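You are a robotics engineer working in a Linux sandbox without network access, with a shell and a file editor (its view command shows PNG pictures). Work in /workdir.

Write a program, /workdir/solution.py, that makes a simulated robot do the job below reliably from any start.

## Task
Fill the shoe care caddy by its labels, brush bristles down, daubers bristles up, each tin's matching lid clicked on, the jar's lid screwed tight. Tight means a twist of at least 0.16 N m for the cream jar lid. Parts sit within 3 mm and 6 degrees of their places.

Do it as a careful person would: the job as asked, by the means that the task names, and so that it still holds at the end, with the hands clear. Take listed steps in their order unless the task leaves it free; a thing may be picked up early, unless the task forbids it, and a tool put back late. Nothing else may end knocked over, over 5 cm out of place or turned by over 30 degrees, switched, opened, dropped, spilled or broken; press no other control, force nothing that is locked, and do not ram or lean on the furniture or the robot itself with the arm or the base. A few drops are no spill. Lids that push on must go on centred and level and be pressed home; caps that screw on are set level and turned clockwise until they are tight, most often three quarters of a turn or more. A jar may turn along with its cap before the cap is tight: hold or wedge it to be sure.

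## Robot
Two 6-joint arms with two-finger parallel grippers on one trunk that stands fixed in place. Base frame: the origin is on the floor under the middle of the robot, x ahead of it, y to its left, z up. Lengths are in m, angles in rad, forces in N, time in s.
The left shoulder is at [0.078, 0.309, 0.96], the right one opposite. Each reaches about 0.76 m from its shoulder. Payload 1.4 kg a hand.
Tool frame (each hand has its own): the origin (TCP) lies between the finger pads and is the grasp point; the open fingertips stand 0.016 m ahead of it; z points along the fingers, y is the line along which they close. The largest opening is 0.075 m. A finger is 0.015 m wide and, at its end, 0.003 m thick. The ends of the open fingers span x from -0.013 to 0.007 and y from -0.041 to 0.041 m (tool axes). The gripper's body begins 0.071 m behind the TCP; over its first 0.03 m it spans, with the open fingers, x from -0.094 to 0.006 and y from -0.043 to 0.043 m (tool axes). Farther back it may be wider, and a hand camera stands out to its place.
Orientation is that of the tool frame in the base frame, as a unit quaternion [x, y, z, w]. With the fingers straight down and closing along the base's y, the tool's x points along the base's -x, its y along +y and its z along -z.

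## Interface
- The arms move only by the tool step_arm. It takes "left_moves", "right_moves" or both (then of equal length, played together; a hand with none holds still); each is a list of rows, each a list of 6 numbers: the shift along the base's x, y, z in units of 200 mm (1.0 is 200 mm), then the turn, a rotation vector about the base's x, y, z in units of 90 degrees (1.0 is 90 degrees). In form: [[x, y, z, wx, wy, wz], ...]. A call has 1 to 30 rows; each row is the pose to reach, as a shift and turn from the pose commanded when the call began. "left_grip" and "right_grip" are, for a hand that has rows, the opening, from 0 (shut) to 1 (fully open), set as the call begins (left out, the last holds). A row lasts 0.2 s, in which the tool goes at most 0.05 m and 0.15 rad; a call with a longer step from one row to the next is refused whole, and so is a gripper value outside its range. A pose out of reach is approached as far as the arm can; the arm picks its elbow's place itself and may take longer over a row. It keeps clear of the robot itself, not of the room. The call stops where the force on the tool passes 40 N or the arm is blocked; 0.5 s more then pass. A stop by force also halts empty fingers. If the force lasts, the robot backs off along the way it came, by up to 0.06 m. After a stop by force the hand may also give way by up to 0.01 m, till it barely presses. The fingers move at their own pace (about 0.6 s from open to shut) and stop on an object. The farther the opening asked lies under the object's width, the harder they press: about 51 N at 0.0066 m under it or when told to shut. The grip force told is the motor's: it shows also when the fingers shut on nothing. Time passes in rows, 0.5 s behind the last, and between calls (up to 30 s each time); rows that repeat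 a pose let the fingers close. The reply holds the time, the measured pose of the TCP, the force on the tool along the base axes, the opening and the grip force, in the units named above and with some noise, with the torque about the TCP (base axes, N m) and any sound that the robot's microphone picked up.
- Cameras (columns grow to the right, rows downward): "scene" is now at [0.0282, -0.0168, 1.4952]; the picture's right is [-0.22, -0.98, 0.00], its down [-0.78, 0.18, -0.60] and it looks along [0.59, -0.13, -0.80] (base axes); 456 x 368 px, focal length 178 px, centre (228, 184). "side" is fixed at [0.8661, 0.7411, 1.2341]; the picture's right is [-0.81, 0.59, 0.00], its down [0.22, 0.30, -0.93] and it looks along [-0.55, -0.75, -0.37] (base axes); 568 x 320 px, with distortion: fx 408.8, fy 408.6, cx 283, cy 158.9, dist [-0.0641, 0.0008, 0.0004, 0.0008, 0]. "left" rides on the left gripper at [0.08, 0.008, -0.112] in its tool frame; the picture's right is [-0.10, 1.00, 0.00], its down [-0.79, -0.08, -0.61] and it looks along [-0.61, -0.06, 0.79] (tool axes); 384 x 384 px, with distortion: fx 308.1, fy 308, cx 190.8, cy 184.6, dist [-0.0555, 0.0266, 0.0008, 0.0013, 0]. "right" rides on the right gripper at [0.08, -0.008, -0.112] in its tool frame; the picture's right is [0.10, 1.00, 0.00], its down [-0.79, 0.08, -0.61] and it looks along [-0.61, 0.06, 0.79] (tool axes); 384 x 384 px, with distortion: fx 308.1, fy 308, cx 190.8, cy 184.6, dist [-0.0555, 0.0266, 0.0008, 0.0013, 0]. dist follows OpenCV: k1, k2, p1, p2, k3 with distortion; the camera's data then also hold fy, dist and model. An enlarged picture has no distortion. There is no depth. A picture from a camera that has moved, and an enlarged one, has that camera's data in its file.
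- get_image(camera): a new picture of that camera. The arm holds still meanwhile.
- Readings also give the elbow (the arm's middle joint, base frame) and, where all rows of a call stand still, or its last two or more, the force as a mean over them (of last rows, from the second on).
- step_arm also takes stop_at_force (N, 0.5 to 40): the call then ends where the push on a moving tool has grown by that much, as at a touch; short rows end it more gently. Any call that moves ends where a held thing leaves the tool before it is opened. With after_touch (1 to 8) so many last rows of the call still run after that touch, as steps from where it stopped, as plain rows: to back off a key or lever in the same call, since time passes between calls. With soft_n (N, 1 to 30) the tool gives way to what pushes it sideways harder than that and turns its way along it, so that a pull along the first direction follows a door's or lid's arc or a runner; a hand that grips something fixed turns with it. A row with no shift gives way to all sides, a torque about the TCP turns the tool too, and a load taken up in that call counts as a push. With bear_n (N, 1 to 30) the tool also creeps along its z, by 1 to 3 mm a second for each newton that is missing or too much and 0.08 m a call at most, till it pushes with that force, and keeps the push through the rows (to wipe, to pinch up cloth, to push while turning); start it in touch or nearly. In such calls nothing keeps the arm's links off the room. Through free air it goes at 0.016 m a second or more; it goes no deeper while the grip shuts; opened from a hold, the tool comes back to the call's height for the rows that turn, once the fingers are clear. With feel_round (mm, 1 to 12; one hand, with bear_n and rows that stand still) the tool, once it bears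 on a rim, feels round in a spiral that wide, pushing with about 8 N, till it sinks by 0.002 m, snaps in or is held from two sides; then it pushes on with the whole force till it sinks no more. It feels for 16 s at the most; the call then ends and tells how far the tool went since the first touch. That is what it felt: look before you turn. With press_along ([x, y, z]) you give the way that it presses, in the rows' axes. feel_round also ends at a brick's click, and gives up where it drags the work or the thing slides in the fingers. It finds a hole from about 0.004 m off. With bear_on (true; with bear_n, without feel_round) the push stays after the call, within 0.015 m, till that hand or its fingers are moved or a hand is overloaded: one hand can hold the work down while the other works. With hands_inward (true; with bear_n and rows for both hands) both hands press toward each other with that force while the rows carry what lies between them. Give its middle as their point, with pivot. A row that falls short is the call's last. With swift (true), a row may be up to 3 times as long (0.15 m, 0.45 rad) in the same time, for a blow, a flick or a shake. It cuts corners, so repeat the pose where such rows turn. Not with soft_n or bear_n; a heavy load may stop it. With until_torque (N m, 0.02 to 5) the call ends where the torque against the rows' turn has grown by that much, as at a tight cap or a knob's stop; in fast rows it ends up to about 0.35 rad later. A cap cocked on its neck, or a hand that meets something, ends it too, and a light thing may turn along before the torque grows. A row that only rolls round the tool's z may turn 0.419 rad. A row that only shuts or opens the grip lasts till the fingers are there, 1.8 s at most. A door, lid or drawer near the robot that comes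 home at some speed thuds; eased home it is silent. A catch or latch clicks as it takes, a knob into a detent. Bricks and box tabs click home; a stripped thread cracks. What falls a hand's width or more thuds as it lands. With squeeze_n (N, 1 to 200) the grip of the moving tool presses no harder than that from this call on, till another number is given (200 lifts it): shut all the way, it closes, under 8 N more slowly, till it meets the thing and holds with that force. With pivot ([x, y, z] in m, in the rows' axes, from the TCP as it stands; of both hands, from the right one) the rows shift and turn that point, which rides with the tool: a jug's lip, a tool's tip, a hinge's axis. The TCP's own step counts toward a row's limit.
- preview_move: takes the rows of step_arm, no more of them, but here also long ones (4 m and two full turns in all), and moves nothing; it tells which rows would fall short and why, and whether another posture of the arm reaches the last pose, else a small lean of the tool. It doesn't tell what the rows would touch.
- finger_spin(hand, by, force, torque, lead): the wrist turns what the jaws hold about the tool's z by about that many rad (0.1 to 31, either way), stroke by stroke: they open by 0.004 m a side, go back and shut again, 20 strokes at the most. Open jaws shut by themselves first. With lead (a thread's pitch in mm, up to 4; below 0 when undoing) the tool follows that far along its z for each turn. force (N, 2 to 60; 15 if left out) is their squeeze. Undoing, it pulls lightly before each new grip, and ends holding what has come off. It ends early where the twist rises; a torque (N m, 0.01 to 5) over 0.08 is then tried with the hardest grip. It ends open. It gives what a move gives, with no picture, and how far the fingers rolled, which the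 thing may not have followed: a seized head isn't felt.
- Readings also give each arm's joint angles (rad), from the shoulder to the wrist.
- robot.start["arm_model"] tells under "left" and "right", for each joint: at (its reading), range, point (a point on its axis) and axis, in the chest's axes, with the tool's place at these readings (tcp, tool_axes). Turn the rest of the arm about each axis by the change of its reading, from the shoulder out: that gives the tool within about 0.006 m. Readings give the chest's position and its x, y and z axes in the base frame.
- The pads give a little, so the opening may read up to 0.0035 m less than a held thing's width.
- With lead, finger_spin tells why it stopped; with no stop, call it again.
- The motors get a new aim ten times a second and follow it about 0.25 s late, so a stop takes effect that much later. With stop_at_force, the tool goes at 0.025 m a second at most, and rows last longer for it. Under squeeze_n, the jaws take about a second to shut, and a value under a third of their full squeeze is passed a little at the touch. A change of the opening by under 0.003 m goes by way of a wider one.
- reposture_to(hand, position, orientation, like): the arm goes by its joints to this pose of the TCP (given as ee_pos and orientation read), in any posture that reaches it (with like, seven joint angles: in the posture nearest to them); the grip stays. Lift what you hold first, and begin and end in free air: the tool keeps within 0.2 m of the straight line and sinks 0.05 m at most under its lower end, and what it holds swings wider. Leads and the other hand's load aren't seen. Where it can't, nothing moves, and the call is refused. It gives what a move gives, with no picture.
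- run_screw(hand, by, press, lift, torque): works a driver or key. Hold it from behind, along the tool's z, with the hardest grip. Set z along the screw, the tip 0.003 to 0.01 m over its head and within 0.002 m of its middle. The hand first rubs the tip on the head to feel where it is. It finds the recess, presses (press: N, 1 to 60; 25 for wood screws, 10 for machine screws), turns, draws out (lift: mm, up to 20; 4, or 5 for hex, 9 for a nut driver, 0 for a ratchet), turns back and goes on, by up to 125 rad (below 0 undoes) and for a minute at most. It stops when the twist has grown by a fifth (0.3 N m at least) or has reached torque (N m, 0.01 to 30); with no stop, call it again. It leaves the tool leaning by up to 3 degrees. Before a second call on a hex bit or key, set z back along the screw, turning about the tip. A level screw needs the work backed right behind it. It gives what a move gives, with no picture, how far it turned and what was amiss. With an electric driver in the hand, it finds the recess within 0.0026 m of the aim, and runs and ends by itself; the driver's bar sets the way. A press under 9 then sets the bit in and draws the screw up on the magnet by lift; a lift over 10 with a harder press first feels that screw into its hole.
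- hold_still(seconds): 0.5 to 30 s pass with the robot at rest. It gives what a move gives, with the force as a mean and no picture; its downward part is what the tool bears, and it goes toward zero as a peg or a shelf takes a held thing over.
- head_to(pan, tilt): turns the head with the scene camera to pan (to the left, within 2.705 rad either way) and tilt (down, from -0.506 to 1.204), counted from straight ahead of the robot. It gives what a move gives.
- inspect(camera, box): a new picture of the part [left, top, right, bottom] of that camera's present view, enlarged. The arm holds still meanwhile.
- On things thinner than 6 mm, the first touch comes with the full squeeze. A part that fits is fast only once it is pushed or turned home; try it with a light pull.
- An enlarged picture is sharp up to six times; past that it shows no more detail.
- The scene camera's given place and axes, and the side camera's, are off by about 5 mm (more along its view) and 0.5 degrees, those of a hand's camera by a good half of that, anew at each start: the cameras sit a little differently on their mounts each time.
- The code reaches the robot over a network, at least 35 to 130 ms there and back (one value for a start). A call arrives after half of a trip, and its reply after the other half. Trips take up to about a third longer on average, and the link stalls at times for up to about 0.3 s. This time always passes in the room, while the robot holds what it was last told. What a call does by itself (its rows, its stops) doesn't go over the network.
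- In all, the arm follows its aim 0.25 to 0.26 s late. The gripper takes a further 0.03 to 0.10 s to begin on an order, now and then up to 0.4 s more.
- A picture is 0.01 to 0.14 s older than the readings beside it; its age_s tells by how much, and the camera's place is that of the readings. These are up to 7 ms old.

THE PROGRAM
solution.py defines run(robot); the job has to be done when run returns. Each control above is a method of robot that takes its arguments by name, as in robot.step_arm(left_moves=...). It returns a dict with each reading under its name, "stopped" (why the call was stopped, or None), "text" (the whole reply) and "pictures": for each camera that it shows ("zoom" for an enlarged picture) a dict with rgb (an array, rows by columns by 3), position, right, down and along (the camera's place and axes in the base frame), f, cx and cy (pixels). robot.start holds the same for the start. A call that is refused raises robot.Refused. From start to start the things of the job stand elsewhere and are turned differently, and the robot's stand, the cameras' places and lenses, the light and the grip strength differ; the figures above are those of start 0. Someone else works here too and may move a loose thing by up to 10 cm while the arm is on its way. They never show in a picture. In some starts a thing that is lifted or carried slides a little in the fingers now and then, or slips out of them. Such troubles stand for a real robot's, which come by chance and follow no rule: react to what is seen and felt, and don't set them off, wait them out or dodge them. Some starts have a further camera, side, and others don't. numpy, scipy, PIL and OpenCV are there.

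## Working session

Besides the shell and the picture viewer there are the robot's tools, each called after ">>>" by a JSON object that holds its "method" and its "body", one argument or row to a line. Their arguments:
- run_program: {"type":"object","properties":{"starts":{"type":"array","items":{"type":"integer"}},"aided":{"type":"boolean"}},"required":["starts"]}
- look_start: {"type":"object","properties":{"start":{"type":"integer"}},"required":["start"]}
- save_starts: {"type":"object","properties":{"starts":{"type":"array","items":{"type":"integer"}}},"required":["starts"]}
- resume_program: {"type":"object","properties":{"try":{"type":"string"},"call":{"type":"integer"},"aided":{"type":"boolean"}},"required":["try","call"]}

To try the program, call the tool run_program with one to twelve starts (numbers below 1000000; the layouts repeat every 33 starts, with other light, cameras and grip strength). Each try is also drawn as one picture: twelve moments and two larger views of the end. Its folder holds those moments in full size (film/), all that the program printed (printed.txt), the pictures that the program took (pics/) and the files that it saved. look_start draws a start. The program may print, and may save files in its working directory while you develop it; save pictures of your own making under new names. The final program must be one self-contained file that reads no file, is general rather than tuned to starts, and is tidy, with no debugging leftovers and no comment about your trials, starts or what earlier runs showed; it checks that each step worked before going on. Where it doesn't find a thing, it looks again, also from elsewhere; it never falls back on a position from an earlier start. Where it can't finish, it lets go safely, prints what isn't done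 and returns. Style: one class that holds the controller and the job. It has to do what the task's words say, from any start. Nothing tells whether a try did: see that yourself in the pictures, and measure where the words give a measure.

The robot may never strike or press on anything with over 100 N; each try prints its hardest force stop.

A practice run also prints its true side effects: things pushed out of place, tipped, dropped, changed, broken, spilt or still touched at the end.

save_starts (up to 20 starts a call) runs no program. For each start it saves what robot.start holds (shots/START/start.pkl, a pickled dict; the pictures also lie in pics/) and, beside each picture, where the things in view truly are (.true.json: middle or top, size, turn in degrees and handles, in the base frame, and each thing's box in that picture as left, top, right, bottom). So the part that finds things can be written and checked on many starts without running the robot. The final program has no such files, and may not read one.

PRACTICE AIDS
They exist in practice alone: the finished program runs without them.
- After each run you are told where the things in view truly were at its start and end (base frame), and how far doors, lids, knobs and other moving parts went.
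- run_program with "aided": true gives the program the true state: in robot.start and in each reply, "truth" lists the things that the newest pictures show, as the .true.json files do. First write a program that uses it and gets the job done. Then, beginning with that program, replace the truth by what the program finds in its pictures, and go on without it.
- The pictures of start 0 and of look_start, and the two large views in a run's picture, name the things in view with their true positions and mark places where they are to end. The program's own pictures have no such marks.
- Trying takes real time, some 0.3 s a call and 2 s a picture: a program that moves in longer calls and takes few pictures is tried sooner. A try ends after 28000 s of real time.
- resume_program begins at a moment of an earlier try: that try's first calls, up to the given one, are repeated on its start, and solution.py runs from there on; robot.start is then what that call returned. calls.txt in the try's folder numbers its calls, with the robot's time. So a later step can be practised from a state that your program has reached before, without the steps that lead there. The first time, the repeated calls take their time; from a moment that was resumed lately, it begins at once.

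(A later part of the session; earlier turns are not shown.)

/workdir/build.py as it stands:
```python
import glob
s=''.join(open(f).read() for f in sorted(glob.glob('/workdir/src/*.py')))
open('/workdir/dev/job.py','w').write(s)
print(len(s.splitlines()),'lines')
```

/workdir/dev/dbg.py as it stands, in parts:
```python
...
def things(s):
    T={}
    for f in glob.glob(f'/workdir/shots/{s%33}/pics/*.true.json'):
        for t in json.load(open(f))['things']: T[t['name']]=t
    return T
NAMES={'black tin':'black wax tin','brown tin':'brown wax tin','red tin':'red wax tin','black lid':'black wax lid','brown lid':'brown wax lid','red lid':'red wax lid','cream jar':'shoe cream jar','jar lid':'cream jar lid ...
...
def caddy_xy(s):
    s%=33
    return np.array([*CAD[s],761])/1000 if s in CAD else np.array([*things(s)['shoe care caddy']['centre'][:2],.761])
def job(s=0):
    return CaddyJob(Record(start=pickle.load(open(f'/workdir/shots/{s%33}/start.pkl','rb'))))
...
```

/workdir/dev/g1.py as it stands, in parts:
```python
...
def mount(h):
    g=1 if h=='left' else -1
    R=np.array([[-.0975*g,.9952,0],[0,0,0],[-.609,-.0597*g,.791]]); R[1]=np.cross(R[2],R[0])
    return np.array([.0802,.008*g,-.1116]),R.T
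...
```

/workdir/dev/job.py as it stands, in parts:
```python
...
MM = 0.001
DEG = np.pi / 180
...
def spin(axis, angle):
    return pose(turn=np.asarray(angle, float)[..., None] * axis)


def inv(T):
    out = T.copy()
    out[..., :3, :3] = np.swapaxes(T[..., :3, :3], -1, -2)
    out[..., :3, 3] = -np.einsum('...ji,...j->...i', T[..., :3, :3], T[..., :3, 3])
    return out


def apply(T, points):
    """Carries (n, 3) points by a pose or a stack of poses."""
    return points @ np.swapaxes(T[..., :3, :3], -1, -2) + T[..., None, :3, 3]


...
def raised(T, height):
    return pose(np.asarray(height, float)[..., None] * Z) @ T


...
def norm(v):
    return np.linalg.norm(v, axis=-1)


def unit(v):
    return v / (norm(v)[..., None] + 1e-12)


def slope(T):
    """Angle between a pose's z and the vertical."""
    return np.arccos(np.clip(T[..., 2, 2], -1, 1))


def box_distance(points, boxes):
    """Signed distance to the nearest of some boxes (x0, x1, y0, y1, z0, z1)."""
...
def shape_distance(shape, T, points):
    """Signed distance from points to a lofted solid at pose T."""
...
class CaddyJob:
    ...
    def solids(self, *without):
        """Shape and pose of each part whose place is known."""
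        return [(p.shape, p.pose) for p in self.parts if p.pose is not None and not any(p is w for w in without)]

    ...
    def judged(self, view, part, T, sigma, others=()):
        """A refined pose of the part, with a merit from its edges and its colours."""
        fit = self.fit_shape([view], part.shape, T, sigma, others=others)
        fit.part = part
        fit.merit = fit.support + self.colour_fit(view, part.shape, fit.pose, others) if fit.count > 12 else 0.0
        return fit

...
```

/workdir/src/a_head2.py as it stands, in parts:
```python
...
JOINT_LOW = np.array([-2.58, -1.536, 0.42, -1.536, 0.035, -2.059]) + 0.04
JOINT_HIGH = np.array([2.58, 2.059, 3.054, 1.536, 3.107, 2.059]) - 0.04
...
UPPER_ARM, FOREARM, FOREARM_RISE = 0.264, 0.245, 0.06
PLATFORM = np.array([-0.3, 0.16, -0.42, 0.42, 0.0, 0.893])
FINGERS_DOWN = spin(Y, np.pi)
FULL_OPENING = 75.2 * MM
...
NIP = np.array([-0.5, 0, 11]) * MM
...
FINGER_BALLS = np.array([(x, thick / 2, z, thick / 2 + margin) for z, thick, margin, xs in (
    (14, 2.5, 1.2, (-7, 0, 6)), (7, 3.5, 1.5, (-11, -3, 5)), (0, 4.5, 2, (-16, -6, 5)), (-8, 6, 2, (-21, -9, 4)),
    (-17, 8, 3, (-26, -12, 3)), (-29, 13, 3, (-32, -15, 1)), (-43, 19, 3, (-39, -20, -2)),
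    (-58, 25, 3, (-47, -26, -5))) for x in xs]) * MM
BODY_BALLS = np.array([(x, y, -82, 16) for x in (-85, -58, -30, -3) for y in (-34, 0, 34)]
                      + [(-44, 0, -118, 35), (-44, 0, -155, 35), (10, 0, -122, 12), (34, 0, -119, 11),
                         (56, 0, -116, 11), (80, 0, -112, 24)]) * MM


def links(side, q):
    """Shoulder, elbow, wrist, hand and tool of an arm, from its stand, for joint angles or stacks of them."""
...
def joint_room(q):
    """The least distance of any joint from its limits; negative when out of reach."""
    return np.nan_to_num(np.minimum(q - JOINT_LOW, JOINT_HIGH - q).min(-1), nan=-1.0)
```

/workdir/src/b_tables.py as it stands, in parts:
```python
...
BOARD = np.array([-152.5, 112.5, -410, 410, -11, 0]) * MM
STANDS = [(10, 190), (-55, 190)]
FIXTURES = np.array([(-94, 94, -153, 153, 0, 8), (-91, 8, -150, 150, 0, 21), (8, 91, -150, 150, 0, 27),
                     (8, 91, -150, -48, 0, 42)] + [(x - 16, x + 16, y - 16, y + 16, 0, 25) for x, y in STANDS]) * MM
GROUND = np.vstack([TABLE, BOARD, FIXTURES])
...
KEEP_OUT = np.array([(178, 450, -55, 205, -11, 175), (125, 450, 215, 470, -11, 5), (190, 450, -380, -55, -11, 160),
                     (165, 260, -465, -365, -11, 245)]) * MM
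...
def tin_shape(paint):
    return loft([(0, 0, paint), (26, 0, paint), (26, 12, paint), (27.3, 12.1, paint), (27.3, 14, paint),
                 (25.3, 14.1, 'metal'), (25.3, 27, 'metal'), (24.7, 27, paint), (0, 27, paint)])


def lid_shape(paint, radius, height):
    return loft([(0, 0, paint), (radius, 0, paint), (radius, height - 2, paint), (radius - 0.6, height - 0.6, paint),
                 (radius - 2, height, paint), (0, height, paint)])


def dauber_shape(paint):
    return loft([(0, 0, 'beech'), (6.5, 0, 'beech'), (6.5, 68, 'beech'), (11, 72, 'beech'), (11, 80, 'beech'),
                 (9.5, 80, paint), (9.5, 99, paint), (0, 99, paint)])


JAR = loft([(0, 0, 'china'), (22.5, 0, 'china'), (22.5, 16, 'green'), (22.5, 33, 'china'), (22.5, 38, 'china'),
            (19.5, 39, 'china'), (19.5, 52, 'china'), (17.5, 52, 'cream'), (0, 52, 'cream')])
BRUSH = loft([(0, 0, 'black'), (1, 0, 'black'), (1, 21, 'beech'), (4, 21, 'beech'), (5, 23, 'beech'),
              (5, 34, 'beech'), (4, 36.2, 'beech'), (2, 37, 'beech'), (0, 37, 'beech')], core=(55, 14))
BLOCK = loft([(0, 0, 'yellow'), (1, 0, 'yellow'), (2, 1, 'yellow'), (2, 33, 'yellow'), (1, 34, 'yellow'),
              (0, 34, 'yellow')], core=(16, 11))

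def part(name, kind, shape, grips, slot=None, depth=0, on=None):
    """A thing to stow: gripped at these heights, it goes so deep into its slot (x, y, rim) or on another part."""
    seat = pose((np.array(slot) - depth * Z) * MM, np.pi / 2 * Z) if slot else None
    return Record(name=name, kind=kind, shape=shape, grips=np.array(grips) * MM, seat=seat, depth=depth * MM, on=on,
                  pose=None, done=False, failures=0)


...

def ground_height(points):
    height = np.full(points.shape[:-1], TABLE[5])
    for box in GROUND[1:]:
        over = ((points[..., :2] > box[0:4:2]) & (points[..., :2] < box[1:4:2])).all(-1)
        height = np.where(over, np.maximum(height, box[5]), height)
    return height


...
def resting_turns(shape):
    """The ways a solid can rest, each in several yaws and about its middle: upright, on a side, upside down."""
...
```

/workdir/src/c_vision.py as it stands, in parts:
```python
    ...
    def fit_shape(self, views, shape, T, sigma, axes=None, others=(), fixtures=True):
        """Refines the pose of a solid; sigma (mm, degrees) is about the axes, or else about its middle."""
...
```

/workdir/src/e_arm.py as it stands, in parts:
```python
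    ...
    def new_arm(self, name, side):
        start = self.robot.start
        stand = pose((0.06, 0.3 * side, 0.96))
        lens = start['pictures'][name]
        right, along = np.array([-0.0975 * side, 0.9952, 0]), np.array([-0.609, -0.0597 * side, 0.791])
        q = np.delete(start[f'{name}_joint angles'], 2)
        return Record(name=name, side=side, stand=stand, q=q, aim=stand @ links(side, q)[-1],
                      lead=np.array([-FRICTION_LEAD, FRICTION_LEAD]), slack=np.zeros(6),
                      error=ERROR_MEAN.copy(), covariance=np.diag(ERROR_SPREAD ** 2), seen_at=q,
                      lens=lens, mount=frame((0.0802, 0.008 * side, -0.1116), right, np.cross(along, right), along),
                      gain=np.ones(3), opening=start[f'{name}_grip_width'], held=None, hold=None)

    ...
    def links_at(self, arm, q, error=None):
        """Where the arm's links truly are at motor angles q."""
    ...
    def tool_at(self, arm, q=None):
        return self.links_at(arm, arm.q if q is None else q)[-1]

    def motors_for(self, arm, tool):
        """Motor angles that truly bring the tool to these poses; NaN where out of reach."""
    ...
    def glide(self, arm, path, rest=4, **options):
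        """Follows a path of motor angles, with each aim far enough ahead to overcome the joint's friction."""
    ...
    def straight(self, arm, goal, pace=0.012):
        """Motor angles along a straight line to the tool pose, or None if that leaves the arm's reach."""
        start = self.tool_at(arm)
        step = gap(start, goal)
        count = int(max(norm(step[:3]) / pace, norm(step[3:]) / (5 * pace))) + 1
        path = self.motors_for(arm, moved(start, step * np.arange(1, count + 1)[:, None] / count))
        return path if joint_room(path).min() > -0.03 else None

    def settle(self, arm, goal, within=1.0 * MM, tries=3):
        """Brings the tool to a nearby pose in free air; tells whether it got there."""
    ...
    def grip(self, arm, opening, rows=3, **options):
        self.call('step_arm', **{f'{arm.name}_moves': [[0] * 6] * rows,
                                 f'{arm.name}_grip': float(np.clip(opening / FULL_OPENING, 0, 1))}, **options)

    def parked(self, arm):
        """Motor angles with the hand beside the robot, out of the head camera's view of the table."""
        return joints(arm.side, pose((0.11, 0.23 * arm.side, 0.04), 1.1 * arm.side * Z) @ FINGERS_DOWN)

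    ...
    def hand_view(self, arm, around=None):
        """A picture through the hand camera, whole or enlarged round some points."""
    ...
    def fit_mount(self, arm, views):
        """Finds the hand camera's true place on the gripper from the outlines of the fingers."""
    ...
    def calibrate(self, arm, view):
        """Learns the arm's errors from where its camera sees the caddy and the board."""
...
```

```bash
cd /workdir; python - <<'E'
s=open('src/e_arm.py').read()
s=s.replace("(0.0802, 0.008 * side, -0.1116)","(0.08, 0.0078 * side, -0.1116)")
open('src/e_arm.py','w').write(s)
s=open('src/a_head2.py').read()
s=s.replace("""PLATFORM = np.array([-0.3, 0.16, -0.42, 0.42, 0.0, 0.893])
""","""TRUNK = np.array([(-0.3, 0.17, -0.43, 0.43, 0.8, 0.903), (0.0, 0.12, 0.24, 0.36, 0.8, 1.02),
                  (0.0, 0.12, -0.36, -0.24, 0.8, 1.02), (-0.06, 0.06, -0.06, 0.06, 0.8, 1.6)])
""")
s=s.replace("""(56, 0, -116, 11), (80, 0, -112, 24)]) * MM
""","""(56, 0, -116, 11), (80, 0, -112, 24)]) * MM
WRIST_BALLS = np.array([(0, 0, 0, 45), (35, 0, 55, 40), (74, 0, 0, 38), (74, 0, 55, 38)]) * MM
FOREARM_BALLS = np.array([(120, 0, 60, 40), (185, 0, 60, 40)]) * MM
""")
open('src/a_head2.py','w').write(s)
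s=open('src/b_tables.py').read()
a=s.index("def part("); b=s.index("def ground_height")
s=s[:a]+'''def grasps_of(shape, nips):
    """Tool poses on a solid that put the nip at these (x, height, depth), pitched all round; with their costs."""
    yaws = [0] if shape.round or shape.half[0] > 0.03 else [0, np.pi / 2]
    table = [(pose(np.array([x, 0, height]) * MM, yaw * Z) @ spin(Y, pitch) @ FINGERS_DOWN
              @ pose(-NIP + depth * MM * Z), 0.15 * rank + 0.2 * (yaw > 0))
             for rank, (x, height, depth) in enumerate(nips) for yaw in yaws for pitch in np.arange(-18, 18) * 10 * DEG]
    tools, costs = (np.array(column) for column in zip(*table))
    palm = np.vstack([BODY_BALLS, [(x * MM, 0, -0.06, 0.008) for x in range(-60, 10, 10)]])
    free = (shape_distance(shape, np.eye(4), apply(tools, palm[:, :3])) > palm[:, 3]).all(1)
    return Record(tools=tools[free], costs=costs[free], widths=2 * (abs(tools[free, :2, 1]) @ shape.half))


def part(name, kind, shape, nips, slot=None, depth=0, on=None):
    """A thing to stow, which goes so deep into its slot (x, y, rim) or onto another part."""
    seat = pose((np.array(slot) - depth * Z) * MM, np.pi / 2 * Z) if slot else None
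    return Record(name=name, kind=kind, shape=shape, grasps=grasps_of(shape, nips), seat=seat, depth=depth * MM, on=on,
                  pose=None, done=False, failures=0)


def all_parts():
    parts = []
    lid_nips = [(0, 7, 0), (0, 9, 0)]
    for paint, y in (('black', 111), ('brown', 37), ('red', -37)):
        tin = part(f'{paint} tin', 'tin', tin_shape(paint), [(0, 20.5, 0)], (-36.5, y, 21), 9)
        parts += [tin, part(f'{paint} lid', 'lid', lid_shape(paint, 28.5, 15), lid_nips, depth=13, on=tin)]
    jar = part('cream jar', 'jar', JAR, [(0, 24, 4), (0, 29, 0)], (-36.5, -111, 21), 9)
    brush_nips = [(0, 27, 0), (0, 30, 0), (20, 28, 0), (-20, 28, 0)]
    return parts + [
        jar, part('jar lid', 'cap', lid_shape('green', 23, 16), lid_nips, depth=11, on=jar),
        part('brush', 'brush', BRUSH, brush_nips, (63.8, 82.4, 27), 15),
        part('suede block', 'block', BLOCK, [(0, 18, 2), (0, 22, 0), (0, 26, 0)], (63.9, -21, 27), 15),
        part('black dauber', 'dauber', dauber_shape('black'), [(0, 76, 4)], (65.5, -73.8, 42), 30),
        part('white dauber', 'dauber', dauber_shape('china'), [(0, 76, 4)], (65.5, -123.8, 42), 30)]


'''+s[b:]
s+='''def symmetries(shape):
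    """Turns about its own axis that leave a solid as it was."""
    return spin(Z, np.arange(0, 360, 15 if shape.round else 180) * DEG)


'''
open('src/b_tables.py','w').write(s)
E
cat > src/f_plan.py <<'E'
    # ------------------------------------------------------------ planning

    def clearance(self, arm, q, opening, without=(), load=None):
        """The least room round the arm at each row of motor angles; load is (shape, pose in the tool)."""
        _, elbow, wrist, _, tool = self.links_at(arm, q)
        spread = np.broadcast_to(opening, len(q))[:, None, None] / 2 * Y
        fingers = FINGER_BALLS[:, :3] + spread
        groups = [(tool, fingers, FINGER_BALLS), (tool, fingers * (1, -1, 1), FINGER_BALLS),
                  (tool, BODY_BALLS[:, :3], BODY_BALLS), (wrist, WRIST_BALLS[:, :3], WRIST_BALLS),
                  (elbow, FOREARM_BALLS[:, :3], FOREARM_BALLS)]
        if load:
            skin = apply(load[1], load[0].hull[::len(load[0].hull) // 60 + 1])
            groups.append((tool, skin, np.zeros((len(skin), 4))))
        centres = np.concatenate([apply(T, points) for T, points, _ in groups], 1)
        radii = np.concatenate([balls[:, 3] for _, _, balls in groups])
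        low, high = (centres - radii[:, None]).min(1) - 0.02, (centres + radii[:, None]).max(1) + 0.02
        room = np.minimum((box_distance(apply(inv(self.base), centres), TRUNK) - radii).min(1), 0.02)
        for box in np.vstack([GROUND, KEEP_OUT]):
            near = (room > -0.004) & (low < box[1::2]).all(1) & (high > box[::2]).all(1)
            room[near] = np.minimum(room[near], (box_distance(centres[near], [box]) - radii).min(1))
        for shape, T in self.solids(*without):
            hull = apply(T, shape.hull)
            near = (room > -0.004) & (low < hull.max(0)).all(1) & (high > hull.min(0)).all(1)
            room[near] = np.minimum(room[near], (shape_distance(shape, T, centres[near]) - radii).min(1))
        return room

    @staticmethod
    def backed(tool, shape, T):
        """Tool poses drawn back from a grasp, within the fingers' plane, till the tips clear the solid."""
        closing = tool[..., :3, 1]
        way = unit(Z - closing[..., 2:] * closing - tool[..., :3, 2])
        top = (apply(T, shape.hull[::3]) * way[..., None, :]).sum(-1).max(-1)
        nip = (apply(tool, NIP[None])[..., 0, :] * way).sum(-1)
        return pose(way * np.clip(top - nip + 0.016, 0.035, 0.06)[..., None]) @ tool

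    def grasp_costs(self, arm, part, poses, gape, lift):
        """What each grasp costs at each station, given as a row of equal poses; and the best pose for it."""
        tools = poses[:, :, None] @ part.grasps.tools
        costs = np.full(tools.shape[:3], np.inf)
        index = np.nonzero((tools[..., 2, 2] < 0.1) & (abs(tools[..., 2, 1]) < 0.45))
        q = self.motors_for(arm, tools[index])
        index, q = tuple(i[joint_room(q) > 0] for i in index), q[joint_room(q) > 0]
        opening = np.minimum(part.grasps.widths[index[2]] + gape, FULL_OPENING)
        room, spare = np.full(len(q), 0.02), joint_room(q)
        for stage in (tools[index], self.backed(tools[index], part.shape, poses[index[:2]]), raised(tools[index], lift)):
            alive = np.nonzero((room > 0) & (spare > 0))[0]
            there = self.motors_for(arm, stage[alive])
            spare[alive] = np.minimum(spare[alive], joint_room(there))
            reached = joint_room(there) > 0
            alive = alive[reached]
            room[alive] = np.minimum(room[alive], self.clearance(arm, there[reached], opening[alive], (part, part.on)))
        tool = tools[index]
        cost = (0.5 * (1 + tool[:, 2, 2]) + 1.5 * tool[:, 2, 1] ** 2 + 0.04 * q[:, 5] ** 2
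                + 0.3 * (q[:, 4] - np.pi / 2) ** 2 + 0.8 * np.exp(-np.maximum(room, 0) / 0.0015)
                + 0.8 * np.exp(-np.maximum(spare, 0) / 0.07))
        costs[index] = np.where((room > 0) & (spare > 0), cost, np.inf)
        return costs.min(1), costs.argmin(1)

    def seat_of(self, part):
        """Where the part belongs: in its slot, or on the part that it closes."""
        return part.seat if part.on is None else part.on.pose @ pose((part.on.shape.height - part.depth) * Z)

    def rest_stations(self, part, upright_only):
        """Free places on the board where the part can be put down for a new grasp."""
        shape = part.shape
        if part.kind == 'dauber':
            poses = np.array([pose((x * MM, y * MM, 0)) for x, y in STANDS])
        else:
            spots = [(-127, y) for y in range(-240, 241, 60)] + [(-60, 270), (-60, -230), (-100, 320), (-100, -310)]
            upright, lying, _ = resting_turns(shape)
            turns = upright[::2] if upright_only else np.concatenate([upright[::2], lying[::2]])
            poses = (pose(np.pad(spots, ((0, 0), (0, 1))) * MM)[:, None] @ turns).reshape(-1, 4, 4)
            poses = raised(poses, -apply(poses, shape.hull)[..., 2].min(1))
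        hull = apply(poses, shape.hull)
        free = np.ones(len(poses), bool) if part.kind == 'dauber' else box_distance(hull, FIXTURES).min(1) > 3 * MM
        for other, T in self.solids(part):
            free &= shape_distance(other, T, hull).min(1) > 0.012
        return poses[free]

    def plan(self, part):
        """The first move of the cheapest way to bring the part home: arm, grasp, and poses to take and leave it."""
        same = symmetries(part.shape)
        lift = 0.03 if part.kind == 'dauber' else 0.015
        starts, seats = (part.pose @ same)[None], (self.seat_of(part) @ same)[None]
        takes = [self.grasp_costs(arm, part, starts, 0.018, lift) for arm in self.arms]
        homes = [self.grasp_costs(arm, part, seats, 0.010, part.depth + 0.016) for arm in self.arms]
        take = np.array([cost[0] for cost, _ in takes]) + part.grasps.costs
        home = np.array([cost[0] for cost, _ in homes])
        a, g = np.unravel_index(np.argmin(take + home), take.shape)
        best = Record(cost=take[a, g] + home[a, g], arm=self.arms[a], grasp=g, start=starts[0, takes[a][1][0, g]],
                      goal=seats[0, homes[a][1][0, g]], home=True)
        upright = slope(part.pose) < 45 * DEG
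        for upright_only in (True, False):
            if best.cost < (2.2 if upright_only else np.inf) or not np.isfinite(take).any():
                break
            stations = self.rest_stations(part, upright_only)[:, None] @ same
            if not len(stations):
                continue
            drops, tipping = stations, np.zeros(1)
            if not upright and part.kind != 'dauber':
                tipping = np.array([0, -12, 12]) * DEG
            again = np.array([self.grasp_costs(arm, part, stations, 0.018, lift)[0] for arm in self.arms])
            again += part.grasps.costs
            drop, choice = np.full(again.shape, np.inf), np.zeros(again.shape + (4, 4))
            for tip in tipping:
                if tip:
                    drops = stations @ spin(Y, tip)
                    drops = raised(drops, -apply(drops, part.shape.hull)[..., 2].min(-1))
                for a, arm in enumerate(self.arms):
                    cost, k = self.grasp_costs(arm, part, drops, 0.014, lift)
                    better = cost + 3 * abs(tip) < drop[a]
                    drop[a][better] = cost[better] + 3 * abs(tip)
                    choice[a][better] = drops[np.arange(len(drops))[:, None], k][better]
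            onward = home
            for _ in range(3):
                via = drop + (again + onward[:, None]).min((0, 2))[:, None] + 1.0
                onward = np.minimum(home, via.min(1))
            a, s, g = np.unravel_index(np.argmin(take[:, None] + via), via.shape)
            if take[a, g] + via[a, s, g] < best.cost:
                best = Record(cost=take[a, g] + via[a, s, g], arm=self.arms[a], grasp=g,
                              start=starts[0, takes[a][1][0, g]], goal=choice[a, s, g], home=False)
        return best if np.isfinite(best.cost) else None

    def lifted(self, arm, q, height):
        """Motor angles with the tool at least this high, drawn in or out as far as the arm's reach asks."""
        tool = self.tool_at(arm, q)
        rise = height - tool[2, 3]
        if rise < 0.004:
            return q
        outward = unit((tool[:3, 3] - (self.base @ arm.stand)[:3, 3]) * (1, 1, 0))
        shifts = rise * (Z + np.array([0, -0.25, 0.25, -0.5, 0.5, -1, 1])[:, None] * outward)
        options = self.motors_for(arm, pose(shifts) @ tool)
        options = options[joint_room(options) > 0]
        return options[0] if len(options) else np.clip(q - [0, rise / 0.4, 0, 0, 0, 0], JOINT_LOW, JOINT_HIGH)

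    def route(self, arm, goal, opening, without=()):
        """A clear path of motor angles to the goal, as low as may be; None if there is none."""
        load = (arm.held.shape, arm.hold) if arm.held else None
        without = (*without, arm.held)
        ways = [[arm.q, goal]]
        for height in (0.06, 0.085, 0.11, 0.14, 0.17, 0.21):
            ways.append([arm.q, self.lifted(arm, arm.q, height), self.lifted(arm, goal, height), goal])
        for way in ways[3:] * 10:
            via = np.clip((way[1] + way[2]) / 2 + self.random.normal(size=6) * 0.25, JOINT_LOW, JOINT_HIGH)
            ways.append([*way[:2], via, *way[2:]])
        best = (-0.003, None)
        for way in ways:
            legs = [np.linspace(a, b, int(max(abs(b - a) / [0.05, 0.05, 0.06, 0.08, 0.08, 0.11])) + 2)[1:]
                    for a, b in zip(way, way[1:]) if a is not b]
            path = np.vstack([arm.q, *legs])
            fine = np.insert(path, np.arange(1, len(path)), (path[1:] + path[:-1]) / 2, axis=0)
            room = self.clearance(arm, fine, opening, without, load)
            gone = np.r_[0, np.cumsum(norm(np.diff(self.tool_at(arm, fine)[:, :3, 3], axis=0)))]
            needed = np.minimum(0.014, np.minimum(room[0] + 0.2 * gone, room[-1] + 0.2 * (gone[-1] - gone)) - MM)
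            spare = (room - needed).min()
            if spare > best[0]:
                best = (spare, legs)
            if spare >= 0:
                break
        return best[1]

    def travel(self, arm, goal, opening=None, without=()):
        """Moves the arm to motor angles by a clear route, after parking the other one."""
        for other in self.arms:
            if other is not arm and norm(other.q - self.parked(other)) > 0.15:
                self.follow(other, self.parked(other))
        return self.follow(arm, goal, opening, without)

    def follow(self, arm, goal, opening=None, without=()):
        if not joint_room(goal) > -0.03:
            return False
        legs = self.route(arm, goal, max(opening or 0, arm.opening), without)
        if legs is None:
            return False
        options = {} if opening is None else {f'{arm.name}_grip': min(opening / FULL_OPENING, 1.0)}
        if len(legs) > 1 and not self.glide(arm, np.vstack([[*leg, leg[-1]] for leg in legs[:-1]]), rest=0, **options):
            return False
        return self.glide(arm, np.linspace(arm.q, goal, len(legs[-1]) + 1)[1:], rest=2, **options)

E
cat > src/g_job.py <<'E'
    # ------------------------------------------------------------ handling

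    def calibrate_arm(self, arm):
        """Shows the caddy to the hand camera from a few sides to learn the arm's errors and the camera's mount."""
        stand = (self.base @ arm.stand)[:3, 3]
        heading = np.arctan2(-stand[1], -stand[0])
        views = []
        for height, pitch, roll in ((0.17, 0, 0), (0.13, -10, 45), (0.13, 10, -45), (0.10, -25, 0)):
            turn = spin(Z, heading + roll * DEG) @ spin(Y, pitch * DEG) @ FINGERS_DOWN
            sight = turn[:3, :3] @ (0.4 * -X + Z)
            tools = np.array([pose(aim - sight * height / -sight[2]) @ turn for aim in np.linspace(
                (-0.03, 0.05 * arm.side, 0), (stand[0], stand[1], 0), 30)])
            options = self.motors_for(arm, tools)
            options = options[joint_room(options) > 0.1]
            options = options[self.clearance(arm, options, FULL_OPENING) > 0.018]
            if len(options) and self.travel(arm, options[0], FULL_OPENING):
                views.append(self.hand_view(arm))
                if len(views) == 1:
                    self.fit_mount(arm, views)
                self.calibrate(arm, views[-1])
        return len(views)

    def look(self, arm):
        """A picture through the hand camera that also refines the arm's calibration."""
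        if arm.held:
            arm.held.pose = self.tool_at(arm) @ arm.hold
        view = self.hand_view(arm)
        self.calibrate(arm, view)
        return view

    def pick(self, move, part):
        """Looks at the part from close by, grasps it and lifts it; tells whether the hand holds it."""
        arm, grasp, width = move.arm, part.grasps.tools[move.grasp], part.grasps.widths[move.grasp]
        opening = min(width + 0.018, FULL_OPENING)
        part.pose = move.start
        above = self.backed(part.pose @ grasp, part.shape, part.pose)
        if not self.travel(arm, self.motors_for(arm, above), opening):
            return False
        view = self.look(arm)
        fit = self.judged(view, part, part.pose, (4, 4, 4, 3, 3, 4), self.solids(part))
        if fit.merit < 0.5:
            return False
        part.pose = fit.pose
        tool = part.pose @ grasp
        self.settle(arm, self.backed(tool, part.shape, part.pose), 2 * MM, 1)
        if not self.settle(arm, tool):
            return False
        self.grip(arm, 0, rows=6, squeeze_n=200)
        if not width - 0.016 < arm.opening < width + 0.004:
            return False
        arm.held, arm.hold = part, inv(self.tool_at(arm)) @ part.pose
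        self.glide(arm, self.straight(arm, raised(self.tool_at(arm), 0.03 if part.kind == 'dauber' else 0.015)), rest=1)
        return True

    def look_at_hold(self, arm, sigma=(3, 1.0, 3, 1.5, 5, 1.5)):
        """Measures how the part lies in the fingers."""
        part = arm.held
        view = self.look(arm)
        tool = view.hand.tool
        fit = self.fit_shape([view], part.shape, tool @ arm.hold, sigma, tool @ pose(NIP), self.solids(part))
        arm.hold = inv(tool) @ fit.pose
        part.pose = fit.pose
        return fit

    def tool_for(self, arm, goal):
        """The tool pose that puts the held part at the goal; a round part keeps its present turn."""
        if arm.held.shape.round:
            turn = (inv(goal) @ self.tool_at(arm) @ arm.hold)[:3, :3]
            goal = goal @ spin(Z, np.arctan2(turn[1, 0] - turn[0, 1], turn[0, 0] + turn[1, 1]))
        return goal @ inv(arm.hold)

E
python build.py; cd dev; cat >> dbg.py <<'E'
def seed_truth(J,s,v=None):
    T=things(s)
    for p in J.parts:
        t=T[NAMES[p.name]]; c=np.array(t['centre'])-caddy_xy(s); sh=p.shape
        if t['tilt']>60:
            R=spin(X,-np.pi/2) if p.kind=='jar' else spin(Z,(t['yaw']+90)*DEG)@spin(Y,np.pi/2)@spin(Z,np.pi/2)
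            p.pose=pose(c)@R@pose(-sh.height/2*Z); continue
        P=pose(c,t['yaw']*DEG*Z)@pose(-sh.height/2*Z)
        if t['tilt']>3:
            over=np.maximum(BOARD[0:4:2]-c[:2],c[:2]-BOARD[1:4:2]); k=over.argmax(); way=np.sign(c[k])*(X,Y)[k]
            if over.min()>-.008: way=unit(np.sign(c)*[1,1,0])
            P=pose(c,np.cross(Z,way)*t['tilt']*DEG)@pose(-c)@P
        p.pose=P
def descr(J,p,m):
    if m is None: return 'NONE'
    g=p.grasps.tools[m.grasp]; pitch=np.degrees(np.arctan2(-g[2,0],-g[2,2]))
    return f"{m.arm.name[0]}{'H' if m.home else 'r'}{m.cost:.1f}@{pitch:.0f}"+('' if m.home else f"({m.goal[0,3]*1000:.0f},{m.goal[1,3]*1000:.0f},t{slope(m.goal)/DEG:.0f})")
E
cat > t7.py <<'E'
from dbg import *
S=[int(a) for a in sys.argv[1:]] or range(33)
for s in S:
    J=job(s); J.base=pose(-caddy_xy(s)); seed_truth(J,s); t0=time.time(); line=''
    for a in J.arms: a.q=J.parked(a)
    todo=list(J.parts)
    for rnd in range(2):
      for p in list(todo):
        if p.on is not None and not p.on.done: continue
        L=[]
        for k in range(4):
            m=J.plan(p); L.append(descr(J,p,m))
            if m is None: break
            p.pose=m.goal
            if not m.home and 5*DEG<slope(p.pose)<20*DEG: p.pose=pose(p.pose[:3,3]*[1,1,0],np.arctan2(p.pose[1,1],p.pose[0,1])*Z-np.pi/2*Z)
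            if m.home: p.done=True; todo.remove(p); break
        if len(L)>1 or m is None or m.cost>2: line+=f" {p.name}:"+'>'.join(L)+';'
    print(s,'%.0fs'%(time.time()-t0),line,'LEFT' if todo else '',[p.name for p in todo] or '',flush=True)
E
python t7.py 0 3 13 14 21
```

```text
1230 lines
0 29s  brush:NONE; suede block:NONE; brush:NONE; suede block:NONE; LEFT ['brush', 'suede block']
3 2s  brown lid:rr2.5@-40(-127,-240,t0)>rH0.2@0;  
13 2s  brush:rr1.4@10(-127,60,t0)>lH0.3@-10; suede block:NONE; suede block:NONE; LEFT ['suede block']
14 28s  cream jar:lr1.9@80(-127,-120,t0)>rH0.1@10; brush:NONE; suede block:NONE; brush:NONE; suede block:NONE; LEFT ['brush', 'suede block']
21 7s  brown lid:rr2.6@-50(-100,-318,t90)>rH0.7@60; suede block:NONE; suede block:NONE; LEFT ['suede block']
```

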